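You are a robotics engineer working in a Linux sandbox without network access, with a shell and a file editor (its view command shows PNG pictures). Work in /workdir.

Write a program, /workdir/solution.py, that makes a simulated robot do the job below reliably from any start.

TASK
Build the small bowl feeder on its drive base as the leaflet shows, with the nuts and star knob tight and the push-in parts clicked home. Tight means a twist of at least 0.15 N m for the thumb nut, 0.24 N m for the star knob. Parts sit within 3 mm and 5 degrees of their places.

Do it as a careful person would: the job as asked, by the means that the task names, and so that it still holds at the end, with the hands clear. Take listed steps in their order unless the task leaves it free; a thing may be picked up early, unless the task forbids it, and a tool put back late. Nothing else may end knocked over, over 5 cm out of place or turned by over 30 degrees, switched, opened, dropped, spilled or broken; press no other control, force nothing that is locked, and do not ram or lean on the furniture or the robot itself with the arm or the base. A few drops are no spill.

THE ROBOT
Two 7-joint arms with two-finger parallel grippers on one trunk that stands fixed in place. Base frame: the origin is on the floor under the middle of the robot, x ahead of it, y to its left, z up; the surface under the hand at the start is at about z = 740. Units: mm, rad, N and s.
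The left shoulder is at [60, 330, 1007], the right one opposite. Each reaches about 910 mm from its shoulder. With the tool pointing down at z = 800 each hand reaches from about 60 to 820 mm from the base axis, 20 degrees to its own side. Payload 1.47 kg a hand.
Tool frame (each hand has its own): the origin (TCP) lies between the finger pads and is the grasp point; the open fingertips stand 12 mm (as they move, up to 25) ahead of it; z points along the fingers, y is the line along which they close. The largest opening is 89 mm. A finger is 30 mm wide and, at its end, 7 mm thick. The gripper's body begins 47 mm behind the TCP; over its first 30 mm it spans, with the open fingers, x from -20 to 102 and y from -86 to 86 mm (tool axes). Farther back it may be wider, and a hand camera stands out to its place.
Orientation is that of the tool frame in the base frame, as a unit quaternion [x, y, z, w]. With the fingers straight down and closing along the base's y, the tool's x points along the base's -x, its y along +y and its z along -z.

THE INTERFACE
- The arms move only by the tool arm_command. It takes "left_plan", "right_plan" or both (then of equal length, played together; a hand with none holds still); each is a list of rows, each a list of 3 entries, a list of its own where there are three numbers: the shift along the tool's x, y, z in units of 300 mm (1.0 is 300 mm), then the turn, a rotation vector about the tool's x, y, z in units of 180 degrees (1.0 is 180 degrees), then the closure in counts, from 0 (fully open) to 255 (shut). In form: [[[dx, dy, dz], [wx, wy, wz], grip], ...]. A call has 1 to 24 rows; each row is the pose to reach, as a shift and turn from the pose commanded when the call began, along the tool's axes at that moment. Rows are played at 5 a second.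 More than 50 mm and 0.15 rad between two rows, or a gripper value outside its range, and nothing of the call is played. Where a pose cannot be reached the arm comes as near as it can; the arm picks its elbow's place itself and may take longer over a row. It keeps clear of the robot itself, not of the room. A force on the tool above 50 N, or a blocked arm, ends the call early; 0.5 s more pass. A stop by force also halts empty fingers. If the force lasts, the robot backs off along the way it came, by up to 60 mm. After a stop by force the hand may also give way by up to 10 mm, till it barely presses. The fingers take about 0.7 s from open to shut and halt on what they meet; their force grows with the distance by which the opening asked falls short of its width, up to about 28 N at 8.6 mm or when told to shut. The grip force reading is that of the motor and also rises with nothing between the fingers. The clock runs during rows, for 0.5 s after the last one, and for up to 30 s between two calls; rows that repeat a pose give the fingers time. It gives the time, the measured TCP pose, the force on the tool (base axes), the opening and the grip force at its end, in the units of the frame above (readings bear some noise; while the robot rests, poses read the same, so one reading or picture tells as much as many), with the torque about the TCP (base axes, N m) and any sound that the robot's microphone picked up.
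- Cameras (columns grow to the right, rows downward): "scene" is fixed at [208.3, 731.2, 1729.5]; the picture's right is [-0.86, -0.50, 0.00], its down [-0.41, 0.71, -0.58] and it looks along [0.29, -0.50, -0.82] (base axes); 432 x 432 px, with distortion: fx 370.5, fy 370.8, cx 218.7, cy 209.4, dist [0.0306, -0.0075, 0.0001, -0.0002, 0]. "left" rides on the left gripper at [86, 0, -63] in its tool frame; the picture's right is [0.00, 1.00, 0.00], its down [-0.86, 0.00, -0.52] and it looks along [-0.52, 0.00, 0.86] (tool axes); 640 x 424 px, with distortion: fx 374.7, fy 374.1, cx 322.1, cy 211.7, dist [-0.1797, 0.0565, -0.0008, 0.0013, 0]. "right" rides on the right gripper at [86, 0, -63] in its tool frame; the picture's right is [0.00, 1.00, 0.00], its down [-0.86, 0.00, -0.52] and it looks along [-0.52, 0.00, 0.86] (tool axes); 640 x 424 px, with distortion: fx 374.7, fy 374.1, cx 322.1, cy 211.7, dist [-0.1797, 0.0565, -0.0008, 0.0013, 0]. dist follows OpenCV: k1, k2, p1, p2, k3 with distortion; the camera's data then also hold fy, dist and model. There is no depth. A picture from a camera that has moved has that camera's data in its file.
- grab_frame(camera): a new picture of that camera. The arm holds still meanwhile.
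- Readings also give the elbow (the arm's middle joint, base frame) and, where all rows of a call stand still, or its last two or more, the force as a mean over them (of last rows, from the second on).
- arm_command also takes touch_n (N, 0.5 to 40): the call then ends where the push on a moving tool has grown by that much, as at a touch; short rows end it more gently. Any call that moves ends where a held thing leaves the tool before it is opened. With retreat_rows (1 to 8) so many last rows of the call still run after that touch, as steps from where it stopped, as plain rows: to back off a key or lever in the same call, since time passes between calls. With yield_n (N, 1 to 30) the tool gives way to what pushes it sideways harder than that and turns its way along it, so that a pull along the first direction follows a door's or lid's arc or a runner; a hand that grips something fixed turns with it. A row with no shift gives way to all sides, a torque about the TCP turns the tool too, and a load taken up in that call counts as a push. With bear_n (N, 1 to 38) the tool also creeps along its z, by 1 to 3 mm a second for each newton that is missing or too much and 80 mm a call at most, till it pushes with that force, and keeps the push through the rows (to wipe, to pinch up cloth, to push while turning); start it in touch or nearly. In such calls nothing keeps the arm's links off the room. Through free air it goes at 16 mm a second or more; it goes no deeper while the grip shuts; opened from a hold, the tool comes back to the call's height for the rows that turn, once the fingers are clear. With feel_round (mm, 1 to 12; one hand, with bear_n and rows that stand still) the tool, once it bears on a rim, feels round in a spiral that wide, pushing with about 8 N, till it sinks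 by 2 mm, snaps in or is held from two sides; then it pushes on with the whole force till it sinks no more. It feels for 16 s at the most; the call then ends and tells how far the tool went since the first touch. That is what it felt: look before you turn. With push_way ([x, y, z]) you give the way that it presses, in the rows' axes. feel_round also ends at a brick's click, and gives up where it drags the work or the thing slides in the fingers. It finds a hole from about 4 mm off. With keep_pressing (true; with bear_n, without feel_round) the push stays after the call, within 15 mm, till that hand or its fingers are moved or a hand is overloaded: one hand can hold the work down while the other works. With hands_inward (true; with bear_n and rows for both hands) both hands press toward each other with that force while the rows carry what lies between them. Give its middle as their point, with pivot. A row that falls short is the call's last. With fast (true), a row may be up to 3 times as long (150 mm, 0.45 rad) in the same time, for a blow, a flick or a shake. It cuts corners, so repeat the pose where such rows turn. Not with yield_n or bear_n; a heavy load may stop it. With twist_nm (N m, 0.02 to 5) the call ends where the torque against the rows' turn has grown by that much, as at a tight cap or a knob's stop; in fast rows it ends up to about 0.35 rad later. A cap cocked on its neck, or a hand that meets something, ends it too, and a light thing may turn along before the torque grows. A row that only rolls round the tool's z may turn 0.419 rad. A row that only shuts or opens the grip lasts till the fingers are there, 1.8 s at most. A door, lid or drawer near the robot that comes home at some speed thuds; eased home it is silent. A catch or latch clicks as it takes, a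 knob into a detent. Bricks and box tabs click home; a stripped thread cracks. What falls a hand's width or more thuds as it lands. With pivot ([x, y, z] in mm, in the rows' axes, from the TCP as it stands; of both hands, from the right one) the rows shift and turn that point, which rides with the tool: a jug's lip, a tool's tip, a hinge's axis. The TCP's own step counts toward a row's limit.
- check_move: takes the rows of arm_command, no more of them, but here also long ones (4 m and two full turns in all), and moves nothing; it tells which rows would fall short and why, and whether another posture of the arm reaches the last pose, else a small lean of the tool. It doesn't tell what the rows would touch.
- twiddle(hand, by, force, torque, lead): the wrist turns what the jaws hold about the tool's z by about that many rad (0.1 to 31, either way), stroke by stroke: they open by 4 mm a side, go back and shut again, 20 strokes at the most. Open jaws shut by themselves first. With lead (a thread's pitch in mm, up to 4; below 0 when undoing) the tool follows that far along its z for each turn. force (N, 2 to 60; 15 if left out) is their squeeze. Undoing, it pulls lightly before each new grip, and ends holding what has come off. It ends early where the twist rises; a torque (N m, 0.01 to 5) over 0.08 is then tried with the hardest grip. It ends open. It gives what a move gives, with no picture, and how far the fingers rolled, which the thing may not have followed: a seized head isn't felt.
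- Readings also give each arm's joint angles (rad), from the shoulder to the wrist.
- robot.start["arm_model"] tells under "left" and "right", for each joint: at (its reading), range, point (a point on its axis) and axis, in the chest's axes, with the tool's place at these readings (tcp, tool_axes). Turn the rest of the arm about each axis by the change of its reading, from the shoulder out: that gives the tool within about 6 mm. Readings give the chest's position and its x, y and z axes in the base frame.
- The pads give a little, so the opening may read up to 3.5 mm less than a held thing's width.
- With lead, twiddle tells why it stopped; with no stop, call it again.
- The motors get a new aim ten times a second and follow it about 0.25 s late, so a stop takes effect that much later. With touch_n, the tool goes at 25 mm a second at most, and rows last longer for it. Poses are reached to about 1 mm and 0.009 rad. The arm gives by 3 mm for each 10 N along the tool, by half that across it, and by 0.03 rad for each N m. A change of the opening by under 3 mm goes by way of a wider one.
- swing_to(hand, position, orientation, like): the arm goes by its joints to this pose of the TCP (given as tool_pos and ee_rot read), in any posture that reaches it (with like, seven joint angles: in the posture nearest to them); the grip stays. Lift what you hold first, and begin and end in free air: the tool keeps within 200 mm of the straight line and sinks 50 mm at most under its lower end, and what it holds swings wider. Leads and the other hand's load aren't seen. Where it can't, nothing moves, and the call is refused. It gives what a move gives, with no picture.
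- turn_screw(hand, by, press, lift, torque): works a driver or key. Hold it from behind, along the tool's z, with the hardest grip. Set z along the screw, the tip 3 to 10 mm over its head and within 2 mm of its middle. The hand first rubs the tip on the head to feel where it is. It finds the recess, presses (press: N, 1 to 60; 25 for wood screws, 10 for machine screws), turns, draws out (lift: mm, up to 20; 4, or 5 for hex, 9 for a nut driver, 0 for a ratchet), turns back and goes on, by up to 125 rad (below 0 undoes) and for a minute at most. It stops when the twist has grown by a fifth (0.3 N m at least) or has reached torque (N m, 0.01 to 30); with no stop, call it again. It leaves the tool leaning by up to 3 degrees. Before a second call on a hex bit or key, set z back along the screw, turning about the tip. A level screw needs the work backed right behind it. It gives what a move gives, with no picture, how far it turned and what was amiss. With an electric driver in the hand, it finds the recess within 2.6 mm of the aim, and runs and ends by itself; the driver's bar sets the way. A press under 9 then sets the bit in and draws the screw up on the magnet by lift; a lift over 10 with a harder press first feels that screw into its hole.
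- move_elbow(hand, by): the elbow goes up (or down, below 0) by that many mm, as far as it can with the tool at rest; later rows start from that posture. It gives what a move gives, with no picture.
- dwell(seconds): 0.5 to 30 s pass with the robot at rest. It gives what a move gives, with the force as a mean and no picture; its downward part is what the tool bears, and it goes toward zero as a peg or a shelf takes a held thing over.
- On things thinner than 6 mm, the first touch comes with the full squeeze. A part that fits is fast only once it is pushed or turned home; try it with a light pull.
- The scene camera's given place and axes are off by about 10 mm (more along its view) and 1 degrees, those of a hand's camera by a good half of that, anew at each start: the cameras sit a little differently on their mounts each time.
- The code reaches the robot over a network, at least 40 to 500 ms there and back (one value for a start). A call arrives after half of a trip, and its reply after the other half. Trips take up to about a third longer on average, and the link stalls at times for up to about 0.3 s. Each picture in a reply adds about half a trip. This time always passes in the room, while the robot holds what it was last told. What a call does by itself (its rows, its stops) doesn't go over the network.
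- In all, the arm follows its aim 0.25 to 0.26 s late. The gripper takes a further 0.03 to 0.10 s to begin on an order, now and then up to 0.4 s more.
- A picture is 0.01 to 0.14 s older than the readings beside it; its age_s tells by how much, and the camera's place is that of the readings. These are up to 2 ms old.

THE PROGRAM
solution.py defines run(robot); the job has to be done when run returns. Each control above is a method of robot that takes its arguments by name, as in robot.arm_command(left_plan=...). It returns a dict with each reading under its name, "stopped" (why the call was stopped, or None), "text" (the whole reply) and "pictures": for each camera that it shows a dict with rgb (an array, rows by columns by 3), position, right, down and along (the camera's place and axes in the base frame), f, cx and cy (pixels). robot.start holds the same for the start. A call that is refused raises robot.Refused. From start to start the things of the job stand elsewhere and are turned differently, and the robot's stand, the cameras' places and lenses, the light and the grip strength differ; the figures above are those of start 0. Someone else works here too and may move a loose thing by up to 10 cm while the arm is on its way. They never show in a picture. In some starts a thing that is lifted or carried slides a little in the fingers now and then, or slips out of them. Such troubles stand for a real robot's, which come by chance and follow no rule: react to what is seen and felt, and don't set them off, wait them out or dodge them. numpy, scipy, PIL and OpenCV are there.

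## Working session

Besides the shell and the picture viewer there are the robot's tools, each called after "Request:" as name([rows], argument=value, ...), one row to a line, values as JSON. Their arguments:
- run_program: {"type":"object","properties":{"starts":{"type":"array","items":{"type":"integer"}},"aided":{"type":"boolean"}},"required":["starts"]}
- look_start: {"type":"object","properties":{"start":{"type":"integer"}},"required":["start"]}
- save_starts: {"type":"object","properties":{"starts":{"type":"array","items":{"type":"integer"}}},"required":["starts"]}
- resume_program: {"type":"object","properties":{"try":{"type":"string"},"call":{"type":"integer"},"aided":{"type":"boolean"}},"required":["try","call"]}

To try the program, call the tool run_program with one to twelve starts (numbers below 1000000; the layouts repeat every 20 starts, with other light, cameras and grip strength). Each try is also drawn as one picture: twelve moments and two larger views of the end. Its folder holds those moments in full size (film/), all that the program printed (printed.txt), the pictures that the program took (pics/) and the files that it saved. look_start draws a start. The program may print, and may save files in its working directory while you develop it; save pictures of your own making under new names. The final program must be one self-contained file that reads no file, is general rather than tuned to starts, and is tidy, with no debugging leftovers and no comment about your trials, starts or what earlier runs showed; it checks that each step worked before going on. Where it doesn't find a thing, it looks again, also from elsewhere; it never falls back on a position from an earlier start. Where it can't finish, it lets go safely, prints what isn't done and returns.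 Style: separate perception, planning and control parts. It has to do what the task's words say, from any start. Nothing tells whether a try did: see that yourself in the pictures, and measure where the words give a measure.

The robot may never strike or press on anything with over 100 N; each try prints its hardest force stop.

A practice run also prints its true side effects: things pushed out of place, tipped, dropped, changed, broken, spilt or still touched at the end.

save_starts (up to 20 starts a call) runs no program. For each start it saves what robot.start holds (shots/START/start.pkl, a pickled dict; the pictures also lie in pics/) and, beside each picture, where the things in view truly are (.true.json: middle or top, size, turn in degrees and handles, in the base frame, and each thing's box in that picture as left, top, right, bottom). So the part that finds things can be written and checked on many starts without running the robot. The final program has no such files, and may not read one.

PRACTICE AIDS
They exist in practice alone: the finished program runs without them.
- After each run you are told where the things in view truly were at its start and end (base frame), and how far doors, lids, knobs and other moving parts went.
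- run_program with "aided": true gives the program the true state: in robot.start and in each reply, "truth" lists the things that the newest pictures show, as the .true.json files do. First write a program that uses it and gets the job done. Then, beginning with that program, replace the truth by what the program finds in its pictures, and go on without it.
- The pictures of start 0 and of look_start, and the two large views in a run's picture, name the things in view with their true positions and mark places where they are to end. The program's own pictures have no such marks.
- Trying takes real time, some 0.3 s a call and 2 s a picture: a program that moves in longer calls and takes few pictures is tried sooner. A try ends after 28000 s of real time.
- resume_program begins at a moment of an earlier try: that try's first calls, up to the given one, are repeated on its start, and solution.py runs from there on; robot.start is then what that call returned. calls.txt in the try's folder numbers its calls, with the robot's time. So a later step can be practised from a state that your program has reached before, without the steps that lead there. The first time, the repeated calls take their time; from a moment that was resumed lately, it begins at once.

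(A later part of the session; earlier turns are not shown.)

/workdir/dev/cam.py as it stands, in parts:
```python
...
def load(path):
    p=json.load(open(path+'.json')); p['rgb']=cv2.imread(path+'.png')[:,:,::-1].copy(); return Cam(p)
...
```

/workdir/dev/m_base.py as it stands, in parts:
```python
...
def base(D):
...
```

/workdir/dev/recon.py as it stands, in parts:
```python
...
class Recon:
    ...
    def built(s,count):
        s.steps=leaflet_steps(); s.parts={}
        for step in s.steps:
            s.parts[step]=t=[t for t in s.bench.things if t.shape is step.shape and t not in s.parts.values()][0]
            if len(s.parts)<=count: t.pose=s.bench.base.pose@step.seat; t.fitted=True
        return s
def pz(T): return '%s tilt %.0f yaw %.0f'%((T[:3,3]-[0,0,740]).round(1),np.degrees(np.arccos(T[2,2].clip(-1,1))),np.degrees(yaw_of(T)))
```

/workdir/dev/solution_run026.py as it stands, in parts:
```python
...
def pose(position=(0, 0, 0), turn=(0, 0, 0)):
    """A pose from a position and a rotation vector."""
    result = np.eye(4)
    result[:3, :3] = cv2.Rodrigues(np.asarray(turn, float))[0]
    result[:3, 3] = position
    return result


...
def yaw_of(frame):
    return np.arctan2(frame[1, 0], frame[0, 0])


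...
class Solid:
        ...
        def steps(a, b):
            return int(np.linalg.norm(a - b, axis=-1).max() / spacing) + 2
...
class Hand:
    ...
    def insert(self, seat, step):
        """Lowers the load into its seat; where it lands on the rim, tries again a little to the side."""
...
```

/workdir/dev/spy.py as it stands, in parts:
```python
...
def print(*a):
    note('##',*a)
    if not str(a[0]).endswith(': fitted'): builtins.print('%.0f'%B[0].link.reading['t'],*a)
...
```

Request:
run_program(starts=[63,64,67,70,76,78,79,81,82,85,86,91])

```text
start 63: the program ran to its end; ended at 1856 s after 647 calls; force stops 0; side effects: none; picture: runs/026_start63/film.png
truly, at the start (base frame, mm): magnet coil middle [586.0, 310.0, 768.0], turned -98.0 degrees; leaf spring pack middle [457.0, 326.0, 788.0], turned -87.0 degrees; leaf spring pack middle [359.0, 262.0, 788.0], turned -79.0 degrees; leaf spring pack middle [684.0, 159.0, 788.0], turned -18.0 degrees; armature plate middle [342.0, 473.0, 773.0], turned 58.0 degrees; feeder bowl middle [538.0, 491.0, 767.0], turned 73.0 degrees; centre cone middle [726.0, -308.0, 746.0], turned 52.0 degrees; feed rail middle [419.0, -440.0, 748.0], turned -4.0 degrees; square post middle [615.0, -270.0, 834.0], turned -90.0 degrees; level switch middle [333.0, 137.0, 762.0], turned -26.0 degrees; thumb nut middle [530.0, -331.0, 747.0], turned 49.0 degrees; thumb nut middle [461.0, -83.0, 747.0], turned 96.0 degrees; thumb nut middle [374.0, -41.0, 747.0], turned 37.0 degrees; star knob middle [405.0, -194.0, 755.0], turned -177.0 degrees; rail pillar middle [615.0, -150.0, 833.0], turned -90.0 degrees; rail pillar middle [615.0, -210.0, 833.0], turned -90.0 degrees
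truly, at the end (base frame, mm): feeder bowl middle [528.0, 154.0, 915.0], turned -89.0 degrees; centre cone middle [530.0, 154.0, 904.0], turned 100.0 degrees; feed rail middle [446.0, 34.0, 925.0], turned -90.0 degrees; square post middle [565.0, 50.0, 842.0], turned -90.0 degrees; level switch middle [565.0, 76.0, 932.0], turned -90.0 degrees; star knob middle [531.0, 155.0, 924.0], turned -177.0 degrees; rail pillar middle [439.0, 70.0, 841.0], turned -65.0 degrees; rail pillar middle [439.0, 0.0, 841.0], turned -65.0 degrees; rail sensor middle [437.0, 34.0, 940.0], turned -90.0 degrees; plug-in relay middle [588.0, -15.0, 805.0], turned -90.0 degrees; fuse carrier middle [543.0, -14.0, 799.0], turned -88.0 degrees
speed knob: fitted
fuse: fitted
relay: fitted
magnet coil: fitted
spring pack: fitted
spring pack: fitted
spring pack: fitted
armature plate: fitted
thumb nut: fitted
thumb nut: fitted
thumb nut: fitted
feeder bowl: fitted
centre cone: fitted
star knob: fitted
rail pillar: fitted
rail pillar: fitted
feed rail: fitted
rail sensor: fitted
square post: fitted
level switch: fitted
The feeder is built.

start 64: the program ran to its end; ended at 1705 s after 641 calls; force stops 0; side effects: none; picture: runs/026_start64/film.png
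truly, at the start (base frame, mm): magnet coil middle [370.0, 14.0, 768.0], turned 24.0 degrees; leaf spring pack middle [332.0, -158.0, 788.0], turned -54.0 degrees; leaf spring pack middle [347.0, 215.0, 788.0], turned 24.0 degrees; leaf spring pack middle [386.0, 132.0, 788.0], turned -137.0 degrees; armature plate middle [351.0, 326.0, 773.0], turned -176.0 degrees; feeder bowl middle [571.0, 293.0, 767.0], turned 177.0 degrees; centre cone middle [420.0, -548.0, 746.0], turned 83.0 degrees; feed rail middle [464.0, -424.0, 748.0], turned 67.0 degrees; square post middle [615.0, -420.0, 834.0], turned -90.0 degrees; level switch middle [570.0, -523.0, 762.0], turned -179.0 degrees; thumb nut middle [521.0, -262.0, 747.0], turned 68.0 degrees; thumb nut middle [368.0, -94.0, 747.0], turned 21.0 degrees; thumb nut middle [716.0, -214.0, 747.0], turned 48.0 degrees; star knob middle [711.0, -338.0, 755.0], turned 21.0 degrees; rail pillar middle [615.0, -300.0, 833.0], turned -90.0 degrees; rail pillar middle [615.0, -360.0, 833.0], turned -90.0 degrees
truly, at the end (base frame, mm): magnet coil middle [531.0, 6.0, 808.0], turned 36.0 degrees; leaf spring pack middle [504.0, -40.0, 828.0], turned 149.0 degrees; leaf spring pack middle [505.0, 50.0, 828.0], turned 30.0 degrees; leaf spring pack middle [582.0, 5.0, 828.0], turned -90.0 degrees; armature plate middle [528.0, -6.0, 889.0], turned 151.0 degrees; feeder bowl middle [528.0, 4.0, 915.0], turned -89.0 degrees; centre cone middle [531.0, 5.0, 904.0], turned 157.0 degrees; level switch middle [565.0, -73.0, 932.0], turned -90.0 degrees; star knob middle [530.0, 4.0, 924.0], turned 2.0 degrees; rail pillar middle [439.0, -80.0, 841.0], turned -55.0 degrees; rail pillar middle [439.0, -150.0, 841.0], turned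 -55.0 degrees; plug-in relay middle [588.0, -165.0, 804.0], turned -90.0 degrees; fuse carrier middle [543.0, -164.0, 799.0], turned -47.0 degrees; speed knob middle [498.0, -165.0, 795.0], turned -97.0 degrees
speed knob: fitted
fuse: fitted
relay: fitted
magnet coil: fitted
spring pack: fitted
spring pack: fitted
spring pack: fitted
armature plate: fitted
thumb nut: fitted
thumb nut: fitted
thumb nut: fitted
feeder bowl: fitted
centre cone: fitted
star knob: fitted
rail pillar: fitted
rail pillar: fitted
feed rail: fitted
rail sensor: fitted
square post: fitted
level switch: fitted
The feeder is built.

start 67: the program ran to its end; ended at 1792 s after 671 calls; force stops 0; side effects: none; picture: runs/026_start67/film.png
truly, at the start (base frame, mm): magnet coil middle [302.0, 155.0, 768.0], turned -92.0 degrees; leaf spring pack middle [307.0, 292.0, 788.0], turned 173.0 degrees; leaf spring pack middle [366.0, 187.0, 788.0], turned 5.0 degrees; leaf spring pack middle [527.0, 241.0, 788.0], turned 89.0 degrees; armature plate middle [321.0, 434.0, 773.0], turned 70.0 degrees; feeder bowl middle [521.0, 390.0, 767.0], turned -52.0 degrees; centre cone middle [310.0, -410.0, 746.0], turned -159.0 degrees; feed rail middle [678.0, -413.0, 748.0], turned 39.0 degrees; square post middle [565.0, -370.0, 834.0], turned -90.0 degrees; level switch middle [389.0, -234.0, 762.0], turned 21.0 degrees; thumb nut middle [332.0, -69.0, 747.0], turned 28.0 degrees; thumb nut middle [646.0, -89.0, 747.0], turned -143.0 degrees; thumb nut middle [243.0, -116.0, 747.0], turned 73.0 degrees; star knob middle [306.0, -313.0, 755.0], turned 80.0 degrees; rail pillar middle [565.0, -250.0, 833.0], turned -90.0 degrees; rail pillar middle [565.0, -310.0, 833.0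], turned -90.0 degrees
truly, at the end (base frame, mm): magnet coil middle [479.0, 55.0, 808.0], turned -110.0 degrees; leaf spring pack middle [454.0, 11.0, 828.0], turned 149.0 degrees; feeder bowl middle [477.0, 56.0, 915.0], turned -90.0 degrees; centre cone middle [480.0, 55.0, 904.0], turned -94.0 degrees; feed rail middle [396.0, -65.0, 925.0], turned -90.0 degrees; square post middle [515.0, -50.0, 842.0], turned -90.0 degrees; level switch middle [514.0, -23.0, 932.0], turned -89.0 degrees; rail pillar middle [389.0, -30.0, 841.0], turned -62.0 degrees; rail pillar middle [389.0, -100.0, 841.0], turned -62.0 degrees; rail sensor middle [387.0, -65.0, 940.0], turned 90.0 degrees; plug-in relay middle [538.0, -115.0, 804.0], turned 90.0 degrees; fuse carrier middle [493.0, -114.0, 799.0], turned 114.0 degrees; speed knob middle [448.0, -115.0, 795.0], turned 168.0 degrees
speed knob: fitted
fuse: fitted
relay: fitted
magnet coil: fitted
spring pack: fitted
spring pack: fitted
spring pack: fitted
armature plate: fitted
thumb nut: fitted
thumb nut: fitted
thumb nut: fitted
feeder bowl: fitted
centre cone: fitted
star knob: fitted
rail pillar: fitted
rail pillar: fitted
feed rail: the feed rail slipped out of the fingers; trying again
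feed rail: fitted
rail sensor: fitted
square post: fitted
level switch: fitted
The feeder is built.

start 70: the program ran to its end; ended at 1704 s after 672 calls; force stops 0; side effects: none; picture: runs/026_start70/film.png
truly, at the start (base frame, mm): magnet coil middle [365.0, 55.0, 768.0], turned -57.0 degrees; leaf spring pack middle [588.0, 269.0, 788.0], turned 50.0 degrees; leaf spring pack middle [352.0, 133.0, 788.0], turned 86.0 degrees; leaf spring pack middle [348.0, 193.0, 788.0], turned 11.0 degrees; armature plate middle [345.0, 483.0, 773.0], turned 141.0 degrees; feeder bowl middle [548.0, 464.0, 767.0], turned 115.0 degrees; centre cone middle [480.0, -169.0, 746.0], turned -131.0 degrees; feed rail middle [699.0, -403.0, 748.0], turned 166.0 degrees; square post middle [615.0, -320.0, 834.0], turned -90.0 degrees; level switch middle [336.0, -92.0, 762.0], turned 179.0 degrees; thumb nut middle [683.0, -56.0, 747.0], turned 155.0 degrees; thumb nut middle [345.0, -241.0, 747.0], turned 158.0 degrees; thumb nut middle [392.0, -177.0, 747.0], turned 43.0 degrees; star knob middle [327.0, -185.0, 755.0], turned 42.0 degrees; rail pillar middle [615.0, -200.0, 833.0], turned -90.0 degrees; rail pillar middle [615.0, -260.0, 833.0], turned -90.0 degrees
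truly, at the end (base frame, mm): magnet coil middle [530.0, 106.0, 808.0], turned -63.0 degrees; leaf spring pack middle [582.0, 105.0, 828.0], turned -90.0 degrees; leaf spring pack middle [505.0, 150.0, 828.0], turned 29.0 degrees; armature plate middle [522.0, 112.0, 889.0], turned 31.0 degrees; feeder bowl middle [528.0, 105.0, 915.0], turned -89.0 degrees; centre cone middle [530.0, 106.0, 904.0], turned -112.0 degrees; feed rail middle [446.0, -14.0, 925.0], turned -90.0 degrees; square post middle [565.0, 0.0, 842.0], turned -90.0 degrees; level switch middle [565.0, 27.0, 932.0], turned -90.0 degrees; thumb nut middle [510.0, 154.0, 871.0], turned 56.0 degrees; star knob middle [530.0, 105.0, 924.0], turned 61.0 degrees; rail pillar middle [439.0, 20.0, 841.0], turned -56.0 degrees; rail pillar middle [439.0, -50.0, 841.0], turned -56.0 degrees; rail sensor middle [437.0, -14.0, 940.0], turned 90.0 degrees; plug-in relay middle [588.0, -65.0, 804.0], turned 90.0 degrees; fuse carrier middle [544.0, -65.0, 799.0], turned -21.0 degrees
speed knob: fitted
fuse: fitted
relay: fitted
magnet coil: fitted
spring pack: fitted
spring pack: fitted
spring pack: fitted
armature plate: fitted
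thumb nut: fitted
thumb nut: fitted
thumb nut: the thumb nut slipped out of the fingers; trying again
thumb nut: fitted
feeder bowl: fitted
centre cone: fitted
star knob: fitted
rail pillar: fitted
rail pillar: fitted
feed rail: fitted
rail sensor: fitted
square post: fitted
level switch: fitted
The feeder is built.

start 76: the program ran to its end; ended at 1786 s after 710 calls; force stops 0; side effects: none; picture: runs/026_start76/film.png
truly, at the start (base frame, mm): magnet coil middle [561.0, 162.0, 768.0], turned -58.0 degrees; leaf spring pack middle [421.0, 164.0, 788.0], turned -91.0 degrees; leaf spring pack middle [430.0, 113.0, 788.0], turned 88.0 degrees; leaf spring pack middle [635.0, -1.0, 788.0], turned -41.0 degrees; armature plate middle [321.0, 423.0, 773.0], turned 131.0 degrees; feeder bowl middle [529.0, 393.0, 767.0], turned 93.0 degrees; centre cone middle [317.0, -214.0, 746.0], turned 89.0 degrees; feed rail middle [701.0, -373.0, 748.0], turned -49.0 degrees; square post middle [565.0, -420.0, 834.0], turned -90.0 degrees; level switch middle [391.0, -448.0, 762.0], turned 142.0 degrees; thumb nut middle [505.0, -219.0, 747.0], turned -86.0 degrees; thumb nut middle [298.0, -443.0, 747.0], turned 109.0 degrees; thumb nut middle [670.0, -173.0, 747.0], turned -5.0 degrees; star knob middle [338.0, -72.0, 755.0], turned -76.0 degrees; rail pillar middle [565.0, -300.0, 833.0], turned -90.0 degrees; rail pillar middle [565.0, -360.0, 833.0], turned -90.0 degrees
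truly, at the end (base frame, mm): magnet coil middle [480.0, 6.0, 808.0], turned -73.0 degrees; leaf spring pack middle [454.0, -40.0, 828.0], turned 149.0 degrees; leaf spring pack middle [455.0, 50.0, 828.0], turned 29.0 degrees; leaf spring pack middle [532.0, 5.0, 828.0], turned -90.0 degrees; armature plate middle [472.0, 11.0, 889.0], turned 31.0 degrees; feeder bowl middle [477.0, 4.0, 915.0], turned -89.0 degrees; centre cone middle [480.0, 4.0, 904.0], turned 114.0 degrees; feed rail middle [396.0, -114.0, 925.0], turned -90.0 degrees; level switch middle [515.0, -73.0, 931.0], turned -90.0 degrees; star knob middle [480.0, 5.0, 924.0], turned -62.0 degrees; rail pillar middle [389.0, -80.0, 841.0], turned -60.0 degrees; rail pillar middle [389.0, -150.0, 841.0], turned -61.0 degrees; rail sensor middle [387.0, -114.0, 940.0], turned 90.0 degrees; fuse carrier middle [493.0, -165.0, 799.0], turned -106.0 degrees; speed knob middle [448.0, -165.0, 795.0], turned 137.0 degrees
speed knob: fitted
fuse: fitted
relay: the relay is not where it was; trying again
relay: fitted
magnet coil: fitted
spring pack: fitted
spring pack: fitted
spring pack: fitted
armature plate: fitted
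thumb nut: fitted
thumb nut: fitted
thumb nut: fitted
feeder bowl: fitted
centre cone: fitted
star knob: fitted
rail pillar: fitted
rail pillar: fitted
feed rail: fitted
rail sensor: fitted
square post: fitted
level switch: fitted
The feeder is built.

start 78: the program ran to its end; ended at 1976 s after 804 calls; force stops 0; side effects: none; picture: runs/026_start78/film.png
truly, at the start (base frame, mm): magnet coil middle [715.0, 19.0, 768.0], turned -164.0 degrees; leaf spring pack middle [398.0, 147.0, 788.0], turned -75.0 degrees; leaf spring pack middle [405.0, 68.0, 788.0], turned -88.0 degrees; leaf spring pack middle [642.0, 324.0, 788.0], turned -116.0 degrees; armature plate middle [427.0, 317.0, 773.0], turned -48.0 degrees; feeder bowl middle [630.0, 473.0, 767.0], turned 167.0 degrees; centre cone middle [380.0, -149.0, 746.0], turned 107.0 degrees; feed rail middle [776.0, -355.0, 748.0], turned -113.0 degrees; square post middle [665.0, -320.0, 834.0], turned -90.0 degrees; level switch middle [756.0, -101.0, 762.0], turned 139.0 degrees; thumb nut middle [415.0, 15.0, 747.0], turned 97.0 degrees; thumb nut middle [497.0, -176.0, 747.0], turned 137.0 degrees; thumb nut middle [435.0, -54.0, 747.0], turned 32.0 degrees; star knob middle [414.0, -458.0, 755.0], turned 157.0 degrees; rail pillar middle [665.0, -200.0, 833.0], turned -90.0 degrees; rail pillar middle [665.0, -260.0, 833.0], turned -90.0 degrees
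truly, at the end (base frame, mm): leaf spring pack middle [554.0, 60.0, 828.0], turned 149.0 degrees; feeder bowl middle [578.0, 105.0, 915.0], turned -90.0 degrees; centre cone middle [581.0, 106.0, 904.0], turned 132.0 degrees; feed rail middle [496.0, -14.0, 925.0], turned -90.0 degrees; square post middle [615.0, 0.0, 842.0], turned -90.0 degrees; level switch middle [615.0, 27.0, 932.0], turned -90.0 degrees; star knob middle [581.0, 105.0, 924.0], turned -178.0 degrees; rail pillar middle [488.0, 20.0, 841.0], turned -62.0 degrees; rail pillar middle [489.0, -50.0, 841.0], turned -62.0 degrees; rail sensor middle [487.0, -14.0, 940.0], turned 90.0 degrees; plug-in relay middle [638.0, -65.0, 804.0], turned 90.0 degrees; fuse carrier middle [594.0, -65.0, 799.0], turned -26.0 degrees; speed knob middle [548.0, -65.0, 795.0], turned -170.0 degrees
speed knob: fitted
fuse: fitted
relay: fitted
magnet coil: fitted
spring pack: fitted
spring pack: fitted
spring pack: it has shifted in the fingers; setting it down
spring pack: fitted
armature plate: fitted
thumb nut: fitted
thumb nut: fitted
thumb nut: fitted
feeder bowl: the feeder bowl is not where it was; trying again
feeder bowl: fitted
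centre cone: fitted
star knob: fitted
rail pillar: fitted
rail pillar: fitted
feed rail: fitted
rail sensor: fitted
square post: the square post met nothing in its seat; setting it down
square post: fitted
level switch: fitted
The feeder is built.

start 79: the program ran to its end; ended at 2807 s after 1343 calls; force stops 0; side effects: none; picture: runs/026_start79/film.png
truly, at the start (base frame, mm): magnet coil middle [666.0, 19.0, 768.0], turned -136.0 degrees; leaf spring pack middle [394.0, 134.0, 788.0], turned 154.0 degrees; leaf spring pack middle [319.0, 154.0, 788.0], turned -114.0 degrees; leaf spring pack middle [596.0, 126.0, 788.0], turned 163.0 degrees; armature plate middle [359.0, 262.0, 773.0], turned -164.0 degrees; feeder bowl middle [595.0, 367.0, 767.0], turned 45.0 degrees; centre cone middle [623.0, -487.0, 746.0], turned 42.0 degrees; feed rail middle [440.0, -389.0, 748.0], turned 72.0 degrees; square post middle [615.0, -420.0, 834.0], turned -90.0 degrees; level switch middle [358.0, 30.0, 762.0], turned 3.0 degrees; thumb nut middle [511.0, -588.0, 747.0], turned 39.0 degrees; thumb nut middle [701.0, -418.0, 747.0], turned -155.0 degrees; thumb nut middle [460.0, -270.0, 747.0], turned -163.0 degrees; star knob middle [403.0, -234.0, 755.0], turned 169.0 degrees; rail pillar middle [615.0, -300.0, 833.0], turned -90.0 degrees; rail pillar middle [615.0, -360.0, 833.0], turned -90.0 degrees
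truly, at the end (base frame, mm): magnet coil middle [531.0, 5.0, 808.0], turned -137.0 degrees; leaf spring pack middle [505.0, 50.0, 828.0], turned 30.0 degrees; leaf spring pack middle [503.0, -40.0, 828.0], turned 149.0 degrees; feeder bowl middle [528.0, 5.0, 915.0], turned -90.0 degrees; centre cone middle [530.0, 6.0, 904.0], turned 103.0 degrees; feed rail middle [446.0, -115.0, 925.0], turned -90.0 degrees; square post middle [565.0, -100.0, 842.0], turned 0.0 degrees; level switch middle [565.0, -73.0, 931.0], turned -90.0 degrees; star knob middle [530.0, 5.0, 924.0], turned 123.0 degrees; rail pillar middle [439.0, -80.0, 841.0], turned -60.0 degrees; rail pillar middle [439.0, -150.0, 841.0], turned -60.0 degrees; rail sensor middle [437.0, -115.0, 940.0], turned 90.0 degrees; plug-in relay middle [588.0, -165.0, 804.0], turned -90.0 degrees; fuse carrier middle [543.0, -165.0, 799.0], turned -124.0 degrees; speed knob middle [498.0, -165.0, 795.0], turned -100.0 degrees
speed knob: fitted
fuse: fitted
relay: fitted
magnet coil: fitted
spring pack: fitted
spring pack: the spring pack has slid down in the fingers; setting it down
spring pack: fitted
spring pack: fitted
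armature plate: fitted
thumb nut: fitted
thumb nut: the thumb nut slipped out of the fingers; trying again
thumb nut: fitted
thumb nut: fitted
feeder bowl: the feeder bowl slipped out of the fingers; trying again
feeder bowl: fitted
centre cone: fitted
star knob: the star knob slipped out of the fingers; trying again
star knob: there is no way to grip it; trying again
star knob: the level switch is not where it was; trying again
star knob: fitted
rail pillar: fitted
rail pillar: fitted
feed rail: fitted
rail sensor: fitted
square post: the square post slipped out of the fingers; trying again
square post: the square post did not find its seat; setting it down
square post: the square post did not find its seat; setting it down
square post: the square post did not find its seat; setting it down
square post: fitted
level switch: fitted
The feeder is built.

start 81: the program ran to its end; ended at 1835 s after 656 calls; force stops 0; side effects: none; picture: runs/026_start81/film.png
truly, at the start (base frame, mm): magnet coil middle [529.0, 157.0, 768.0], turned -7.0 degrees; leaf spring pack middle [666.0, 134.0, 788.0], turned -88.0 degrees; leaf spring pack middle [436.0, -63.0, 788.0], turned -95.0 degrees; leaf spring pack middle [411.0, 118.0, 788.0], turned 61.0 degrees; armature plate middle [405.0, 349.0, 773.0], turned -73.0 degrees; feeder bowl middle [610.0, 300.0, 767.0], turned 76.0 degrees; centre cone middle [767.0, -299.0, 746.0], turned 44.0 degrees; feed rail middle [386.0, -188.0, 748.0], turned 55.0 degrees; square post middle [665.0, -420.0, 834.0], turned -90.0 degrees; level switch middle [804.0, -399.0, 762.0], turned -173.0 degrees; thumb nut middle [564.0, -216.0, 747.0], turned 134.0 degrees; thumb nut middle [548.0, -352.0, 747.0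], turned 33.0 degrees; thumb nut middle [700.0, -137.0, 747.0], turned 154.0 degrees; star knob middle [491.0, -346.0, 755.0], turned 162.0 degrees; rail pillar middle [665.0, -300.0, 833.0], turned -90.0 degrees; rail pillar middle [665.0, -360.0, 833.0], turned -90.0 degrees
truly, at the end (base frame, mm): magnet coil middle [579.0, 6.0, 808.0], turned -18.0 degrees; leaf spring pack middle [553.0, -39.0, 828.0], turned 149.0 degrees; armature plate middle [589.0, 9.0, 889.0], turned -89.0 degrees; feeder bowl middle [577.0, 5.0, 915.0], turned -90.0 degrees; centre cone middle [579.0, 5.0, 904.0], turned 71.0 degrees; feed rail middle [496.0, -115.0, 925.0], turned -90.0 degrees; square post middle [615.0, -100.0, 842.0], turned -90.0 degrees; level switch middle [614.0, -74.0, 932.0], turned -89.0 degrees; star knob middle [579.0, 5.0, 924.0], turned -172.0 degrees; rail pillar middle [489.0, -80.0, 841.0], turned -58.0 degrees; rail pillar middle [489.0, -150.0, 841.0], turned -59.0 degrees; rail sensor middle [487.0, -115.0, 940.0], turned -90.0 degrees; plug-in relay middle [638.0, -165.0, 804.0], turned 90.0 degrees; fuse carrier middle [594.0, -165.0, 799.0], turned 164.0 degrees; speed knob middle [548.0, -165.0, 795.0], turned 53.0 degrees
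speed knob: fitted
fuse: fitted
relay: fitted
magnet coil: fitted
spring pack: fitted
spring pack: fitted
spring pack: fitted
armature plate: fitted
thumb nut: fitted
thumb nut: fitted
thumb nut: fitted
feeder bowl: the fingers met something on their way in; trying again
feeder bowl: fitted
centre cone: fitted
star knob: fitted
rail pillar: fitted
rail pillar: fitted
feed rail: fitted
rail sensor: fitted
square post: fitted
level switch: fitted
The feeder is built.

start 82: the program ran to its end; ended at 1967 s after 712 calls; force stops 0; side effects: none; picture: runs/026_start82/film.png
truly, at the start (base frame, mm): magnet coil middle [558.0, 214.0, 768.0], turned -38.0 degrees; leaf spring pack middle [263.0, 256.0, 788.0], turned -117.0 degrees; leaf spring pack middle [290.0, 69.0, 788.0], turned -165.0 degrees; leaf spring pack middle [371.0, 221.0, 788.0], turned -162.0 degrees; armature plate middle [307.0, 391.0, 773.0], turned -114.0 degrees; feeder bowl middle [524.0, 364.0, 767.0], turned 109.0 degrees; centre cone middle [283.0, -411.0, 746.0], turned -11.0 degrees; feed rail middle [437.0, -358.0, 748.0], turned 47.0 degrees; square post middle [565.0, -370.0, 834.0], turned -90.0 degrees; level switch middle [444.0, -230.0, 762.0], turned -63.0 degrees; thumb nut middle [313.0, -123.0, 747.0], turned 92.0 degrees; thumb nut middle [311.0, -194.0, 747.0], turned -133.0 degrees; thumb nut middle [698.0, -143.0, 747.0], turned -176.0 degrees; star knob middle [301.0, -494.0, 755.0], turned 55.0 degrees; rail pillar middle [565.0, -250.0, 833.0], turned -90.0 degrees; rail pillar middle [565.0, -310.0, 833.0], turned -90.0 degrees
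truly, at the end (base frame, mm): magnet coil middle [480.0, 55.0, 808.0], turned -55.0 degrees; leaf spring pack middle [454.0, 10.0, 828.0], turned 149.0 degrees; leaf spring pack middle [455.0, 100.0, 828.0], turned 29.0 degrees; leaf spring pack middle [532.0, 55.0, 828.0], turned -90.0 degrees; armature plate middle [478.0, 44.0, 889.0], turned 151.0 degrees; feeder bowl middle [478.0, 55.0, 915.0], turned -89.0 degrees; centre cone middle [480.0, 55.0, 904.0], turned 53.0 degrees; feed rail middle [396.0, -65.0, 925.0], turned -90.0 degrees; square post middle [515.0, -50.0, 842.0], turned -90.0 degrees; level switch middle [515.0, -23.0, 932.0], turned -90.0 degrees; thumb nut middle [448.0, 13.0, 871.0], turned -131.0 degrees; star knob middle [480.0, 55.0, 924.0], turned 121.0 degrees; rail pillar middle [389.0, -30.0, 841.0], turned -53.0 degrees; rail pillar middle [389.0, -100.0, 841.0], turned -53.0 degrees; rail sensor middle [387.0, -65.0, 940.0], turned 90.0 degrees; plug-in relay middle [538.0, -115.0, 804.0], turned -90.0 degrees
speed knob: fitted
fuse: fitted
relay: fitted
magnet coil: fitted
spring pack: fitted
spring pack: fitted
spring pack: fitted
armature plate: fitted
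thumb nut: fitted
thumb nut: the thumb nut slipped out of the fingers; trying again
thumb nut: fitted
thumb nut: fitted
feeder bowl: fitted
centre cone: fitted
star knob: fitted
rail pillar: fitted
rail pillar: fitted
feed rail: the feed rail slipped out of the fingers; trying again
feed rail: the feed rail slipped out of the fingers; trying again
feed rail: fitted
rail sensor: fitted
square post: fitted
level switch: fitted
The feeder is built.

start 85: the program ran to its end; ended at 1723 s after 628 calls; force stops 0; side effects: none; picture: runs/026_start85/film.png
truly, at the start (base frame, mm): magnet coil middle [459.0, 240.0, 768.0], turned 173.0 degrees; leaf spring pack middle [634.0, 165.0, 788.0], turned -168.0 degrees; leaf spring pack middle [249.0, 301.0, 788.0], turned 57.0 degrees; leaf spring pack middle [298.0, 193.0, 788.0], turned 5.0 degrees; armature plate middle [351.0, 516.0, 773.0], turned 5.0 degrees; feeder bowl middle [544.0, 447.0, 767.0], turned -117.0 degrees; centre cone middle [285.0, -56.0, 746.0], turned -147.0 degrees; feed rail middle [776.0, -137.0, 748.0], turned 85.0 degrees; square post middle [565.0, -320.0, 834.0], turned -90.0 degrees; level switch middle [338.0, -287.0, 762.0], turned -86.0 degrees; thumb nut middle [480.0, -222.0, 747.0], turned -96.0 degrees; thumb nut middle [400.0, -442.0, 747.0], turned 11.0 degrees; thumb nut middle [265.0, -239.0, 747.0], turned 133.0 degrees; star knob middle [311.0, -456.0, 755.0], turned 46.0 degrees; rail pillar middle [565.0, -200.0, 833.0], turned -90.0 degrees; rail pillar middle [565.0, -260.0, 833.0], turned -90.0 degrees
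truly, at the end (base frame, mm): magnet coil middle [481.0, 105.0, 808.0], turned 160.0 degrees; leaf spring pack middle [532.0, 105.0, 828.0], turned -90.0 degrees; leaf spring pack middle [454.0, 60.0, 828.0], turned 149.0 degrees; leaf spring pack middle [454.0, 150.0, 828.0], turned 29.0 degrees; armature plate middle [490.0, 109.0, 889.0], turned -89.0 degrees; feeder bowl middle [478.0, 105.0, 915.0], turned -89.0 degrees; centre cone middle [480.0, 105.0, 904.0], turned -152.0 degrees; feed rail middle [396.0, -16.0, 925.0], turned -90.0 degrees; square post middle [515.0, 0.0, 842.0], turned -90.0 degrees; level switch middle [515.0, 27.0, 932.0], turned -90.0 degrees; thumb nut middle [460.0, 153.0, 871.0], turned 118.0 degrees; star knob middle [480.0, 105.0, 924.0], turned 60.0 degrees; rail pillar middle [389.0, 20.0, 841.0], turned -51.0 degrees; rail pillar middle [388.0, -50.0, 841.0], turned -50.0 degrees; rail sensor middle [387.0, -16.0, 940.0], turned -91.0 degrees; plug-in relay middle [538.0, -65.0, 804.0], turned -90.0 degrees
speed knob: the speed knob is not where it was; trying again
speed knob: fitted
fuse: fitted
relay: fitted
magnet coil: fitted
spring pack: fitted
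spring pack: fitted
spring pack: fitted
armature plate: fitted
thumb nut: fitted
thumb nut: fitted
thumb nut: fitted
feeder bowl: fitted
centre cone: fitted
star knob: fitted
rail pillar: fitted
rail pillar: fitted
feed rail: fitted
rail sensor: fitted
square post: fitted
level switch: fitted
The feeder is built.

start 86: the program ran to its end; ended at 2216 s after 813 calls; force stops 0; side effects: none; picture: runs/026_start86/film.png
truly, at the start (base frame, mm): magnet coil middle [716.0, 223.0, 768.0], turned -166.0 degrees; leaf spring pack middle [504.0, 380.0, 788.0], turned 52.0 degrees; leaf spring pack middle [413.0, 205.0, 788.0], turned 150.0 degrees; leaf spring pack middle [721.0, 138.0, 788.0], turned -172.0 degrees; armature plate middle [447.0, 494.0, 773.0], turned 162.0 degrees; feeder bowl middle [669.0, 426.0, 767.0], turned -1.0 degrees; centre cone middle [586.0, -189.0, 746.0], turned 67.0 degrees; feed rail middle [451.0, -193.0, 748.0], turned -112.0 degrees; square post middle [665.0, -320.0, 834.0], turned -90.0 degrees; level switch middle [747.0, -179.0, 762.0], turned -50.0 degrees; thumb nut middle [373.0, -149.0, 747.0], turned -31.0 degrees; thumb nut middle [423.0, 17.0, 747.0], turned -146.0 degrees; thumb nut middle [503.0, -469.0, 747.0], turned 66.0 degrees; star knob middle [619.0, -370.0, 755.0], turned 15.0 degrees; rail pillar middle [665.0, -200.0, 833.0], turned -90.0 degrees; rail pillar middle [665.0, -260.0, 833.0], turned -90.0 degrees
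truly, at the end (base frame, mm): leaf spring pack middle [554.0, 150.0, 828.0], turned 29.0 degrees; feeder bowl middle [578.0, 105.0, 915.0], turned -89.0 degrees; feed rail middle [451.0, -193.0, 748.0], turned -112.0 degrees; square post middle [665.0, -320.0, 834.0], turned -90.0 degrees; level switch middle [747.0, -179.0, 762.0], turned -50.0 degrees; rail pillar middle [665.0, -260.0, 833.0], turned -90.0 degrees; rail sensor middle [740.0, -279.0, 755.0], turned 15.0 degrees
speed knob: fitted
fuse: fitted
relay: fitted
magnet coil: fitted
spring pack: fitted
spring pack: fitted
spring pack: fitted
armature plate: fitted
thumb nut: fitted
thumb nut: it has shifted in the fingers; setting it down
thumb nut: fitted
thumb nut: fitted
feeder bowl: fitted
centre cone: fitted
star knob: fitted
rail pillar: the rail pillar has slid down in the fingers; setting it down
Stopping: the rail pillar is nowhere to be seen.
Not fitted: rail pillar, rail pillar, feed rail, rail sensor, square post, level switch.

start 91: the program ran to its end; ended at 1869 s after 639 calls; force stops 0; side effects: none; picture: runs/026_start91/film.png
truly, at the start (base frame, mm): magnet coil middle [634.0, 238.0, 768.0], turned 32.0 degrees; leaf spring pack middle [380.0, 233.0, 788.0], turned 3.0 degrees; leaf spring pack middle [266.0, 115.0, 788.0], turned -153.0 degrees; leaf spring pack middle [563.0, 228.0, 788.0], turned -106.0 degrees; armature plate middle [318.0, 399.0, 773.0], turned -43.0 degrees; feeder bowl middle [531.0, 443.0, 767.0], turned 137.0 degrees; centre cone middle [687.0, -291.0, 746.0], turned -116.0 degrees; feed rail middle [472.0, -451.0, 748.0], turned -85.0 degrees; square post middle [565.0, -320.0, 834.0], turned -90.0 degrees; level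 switch middle [652.0, 1.0, 762.0], turned 32.0 degrees; thumb nut middle [446.0, -116.0, 747.0], turned 101.0 degrees; thumb nut middle [349.0, -278.0, 747.0], turned 130.0 degrees; thumb nut middle [647.0, -428.0, 747.0], turned 124.0 degrees; star knob middle [459.0, -306.0, 755.0], turned -101.0 degrees; rail pillar middle [565.0, -200.0, 833.0], turned -90.0 degrees; rail pillar middle [565.0, -260.0, 833.0], turned -90.0 degrees
truly, at the end (base frame, mm): magnet coil middle [480.0, 105.0, 808.0], turned 15.0 degrees; leaf spring pack middle [454.0, 150.0, 828.0], turned 29.0 degrees; leaf spring pack middle [454.0, 60.0, 828.0], turned 149.0 degrees; leaf spring pack middle [532.0, 105.0, 828.0], turned -91.0 degrees; armature plate middle [489.0, 109.0, 889.0], turned -90.0 degrees; feeder bowl middle [477.0, 106.0, 915.0], turned -90.0 degrees; centre cone middle [479.0, 106.0, 904.0], turned -80.0 degrees; feed rail middle [396.0, -16.0, 925.0], turned -90.0 degrees; square post middle [515.0, 0.0, 842.0], turned -90.0 degrees; level switch middle [515.0, 26.0, 932.0], turned -90.0 degrees; star knob middle [479.0, 105.0, 924.0], turned -61.0 degrees; rail pillar middle [389.0, 20.0, 841.0], turned -63.0 degrees; rail pillar middle [389.0, -50.0, 841.0], turned -63.0 degrees; rail sensor middle [387.0, -16.0, 940.0], turned 90.0 degrees; plug-in relay middle [538.0, -65.0, 804.0], turned -90.0 degrees; fuse carrier middle [493.0, -65.0, 799.0], turned -70.0 degrees
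speed knob: fitted
fuse: fitted
relay: fitted
magnet coil: fitted
spring pack: fitted
spring pack: fitted
spring pack: fitted
armature plate: fitted
thumb nut: fitted
thumb nut: fitted
thumb nut: fitted
feeder bowl: fitted
centre cone: fitted
star knob: fitted
rail pillar: fitted
rail pillar: fitted
feed rail: fitted
rail sensor: fitted
square post: fitted
level switch: fitted
The feeder is built.
```

View /workdir/runs/026_start86/film.png

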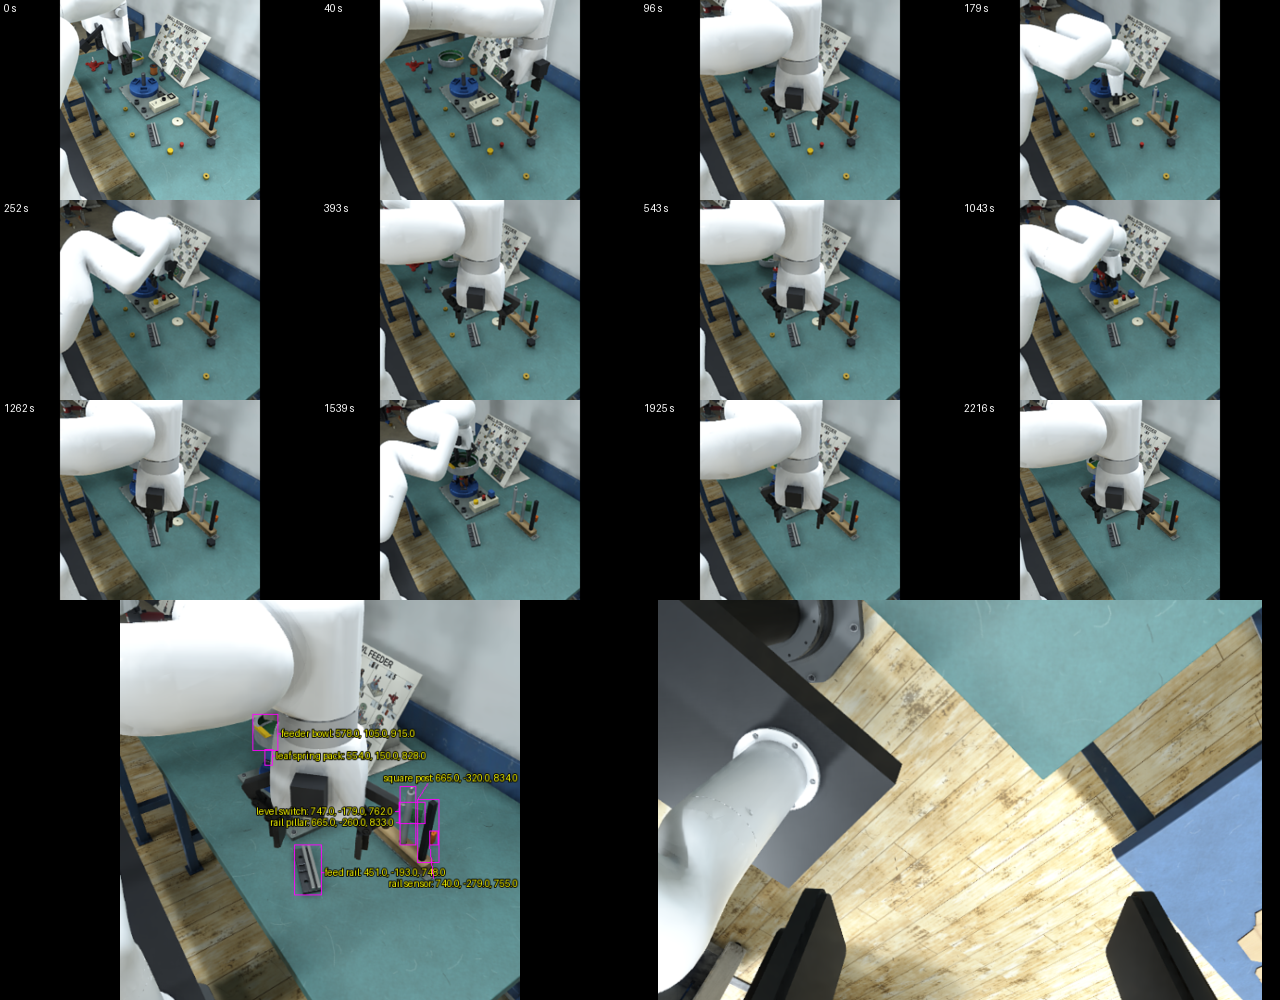

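```bash
cd /workdir; ls runs/026_start86 runs/026_start86/film; ls runs/026_start86/pics | grep png | tail -40 | tr '\n' ' '; cat /tmp/s.py; wc -l runs/026_start86/calls.txt; tail -5 runs/026_start86/calls.txt | cut -c1-300
```

```text
runs/026_start86:
calls.txt
film
film.png
pics
printed.txt
solution.py

runs/026_start86/film:
00_0s.png
01_40s.png
02_96s.png
03_179s.png
04_252s.png
05_393s.png
06_543s.png
07_1043s.png
08_1262s.png
09_1539s.png
10_1925s.png
11_2216s.png
700_left.png 704_left.png 709_left.png 712_left.png 717_right.png 720_right.png 726_left.png 729_left.png 732_left.png 737_left.png 740_left.png 744_left.png 747_left.png 752_right.png 757_right.png 761_right.png 764_right.png 771_left.png 774_left.png 779_left.png 784_left.png 790_left.png 794_left.png 798_left.png 804_right.png 808_right.png 815_right.png 819_right.png 824_left.png 829_left.png 833_left.png 840_left.png 843_left.png 846_left.png 850_left.png 853_left.png 858_left.png 862_left.png 865_left.png 871_left.png import sys; sys.path.insert(0,'/workdir/dev')
from off import *
d,a,b,cols,sc,out=sys.argv[1],int(sys.argv[2]),int(sys.argv[3]),int(sys.argv[4]),float(sys.argv[5]),sys.argv[6]
fs=[f for f in sorted(glob.glob('/workdir/runs/%s/pics/*.png'%d),key=lambda f:int(os.path.basename(f).split('_')[0])) if not os.path.basename(f).startswith('000')]
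ims=[]
for k in range(a,b+1):
    im=cv2.imread(fs[k-1])[:,:,::-1].copy(); cv2.putText(im,'%d %s'%(k,os.path.basename(fs[k-1])),(5,25),0,0.9,(255,0,255),2); ims.append(im)
sheet(ims,cols,out,sc)
813 runs/026_start86/calls.txt
809 2203.3 s arm_command
810 2204.5 s dwell
811 2204.8 s grab_frame
812 2214.6 s arm_command
813 2216.3 s arm_command
```

```bash
cd /workdir; ls runs/026_start86/pics/*.png | grep -v /000 | wc -l; python /tmp/s.py 026_start86 77 88 3 0.7 /tmp/v1.png
```

```text
130
```

View /tmp/v1.png

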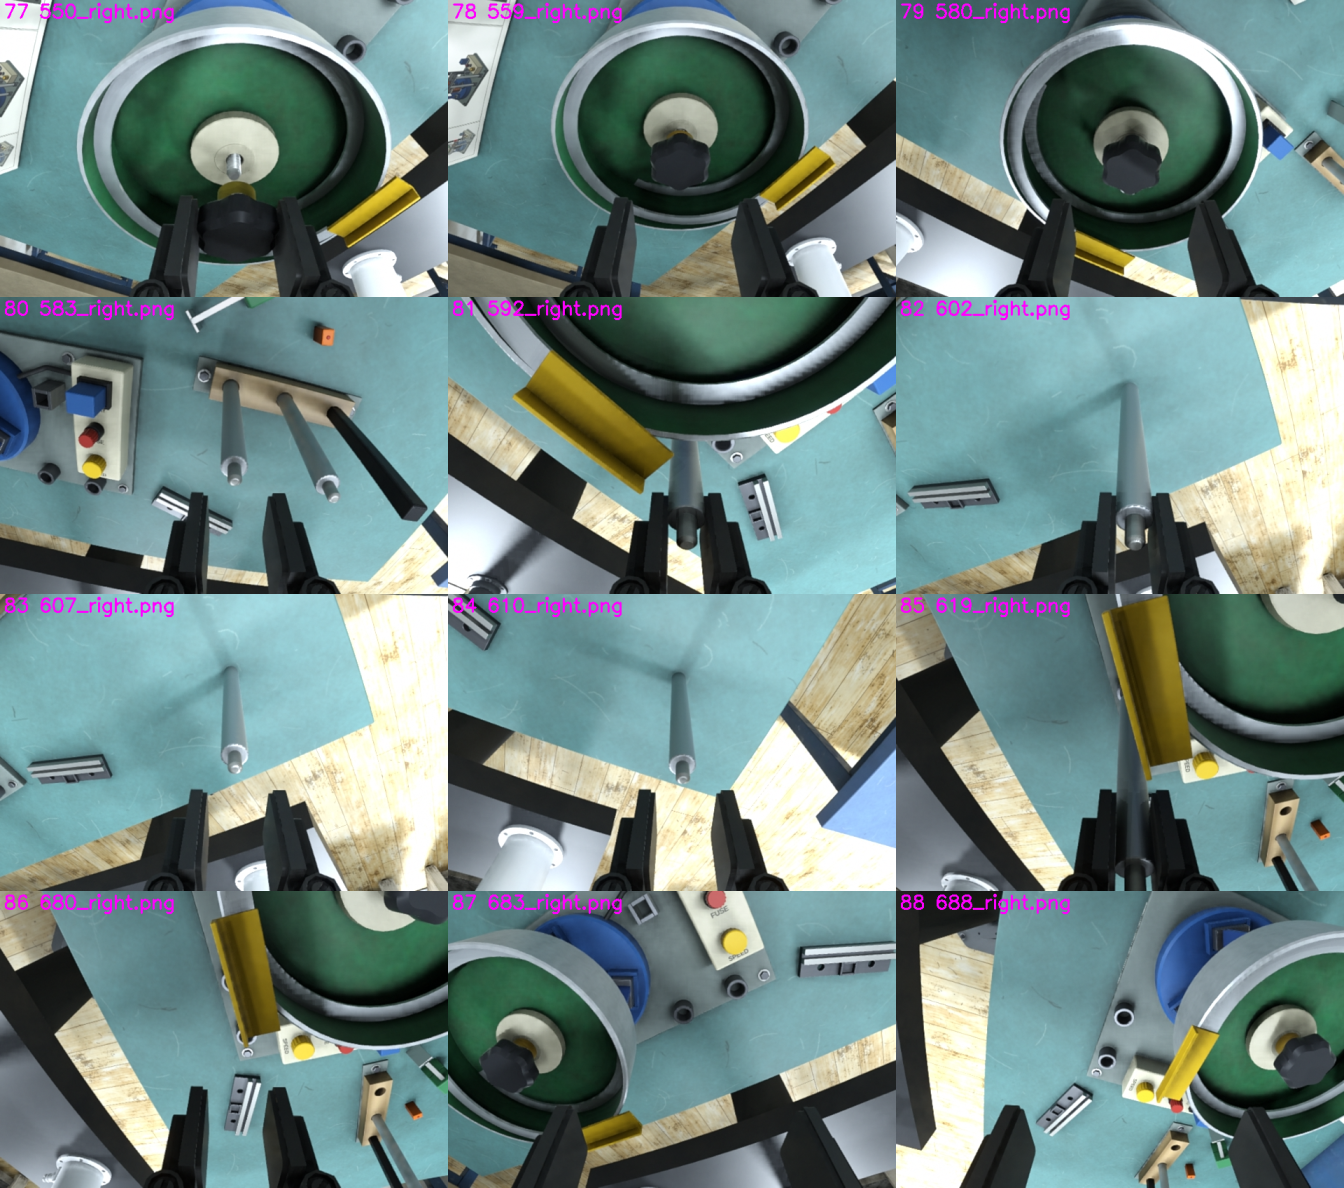

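```bash
cd /workdir; cat > /tmp/h.py <<'E'
import sys; sys.path.insert(0,'/workdir/dev')
from recon import *
r=Recon('026_start86').built(14); b=r.bench
step=r.steps[14]; seat=b.base.pose@step.seat; print('seat',pz(seat))
for k in range(80,88):
    v=r[k]; T=v.tool; print(k,r.fs[k-1][-10:],T[:3,3].round(1),'z',T[:3,2].round(3),'yaw',np.degrees(yaw_of(T)).round(0), json.load(open(r.fs[k-1]+'.json')).keys() if k==80 else '')
E
OMP_NUM_THREADS=1 python /tmp/h.py; grep -n grab_frame runs/026_start86/calls.txt | sed -n 80,87p
```

```text
seat [488.2  20.1  12. ] tilt 0 yaw -0
80 /583_right [ 664.2 -199.9  970.3] z [ 0.01  0.   -1.  ] yaw 12.0 dict_keys(['position', 'right', 'down', 'along', 'f', 'cx', 'cy', 'fy', 'dist', 'model', 'age_s'])
81 /592_right [490.2  22.  950.2] z [ 0.01  0.   -1.  ] yaw 45.0 
82 /602_right [ 458.  -464.3  932.2] z [ 0.   -0.01 -1.  ] yaw -30.0 
83 /607_right [ 452.  -462.9  968.4] z [-0.  0. -1.] yaw -30.0 
84 /610_right [ 457.6 -464.2  967.4] z [ 0.  0. -1.] yaw 21.0 
85 /619_right [485.9  20.6 947.6] z [ 0.  0. -1.] yaw 75.0 
86 /680_right [487.6  27.5 975.4] z [-0.   -0.03 -1.  ] yaw 75.0 
87 /683_right [534.5   1.2 996.5] z [ 0.    0.01 -1.  ] yaw -29.0 
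529:529 1547.5 s grab_frame
538:538 1563.5 s grab_frame
548:548 1581.0 s grab_frame
553:553 1588.0 s grab_frame
556:556 1592.9 s grab_frame
565:565 1609.8 s grab_frame
625:625 1692.5 s grab_frame
628:628 1698.9 s grab_frame
```

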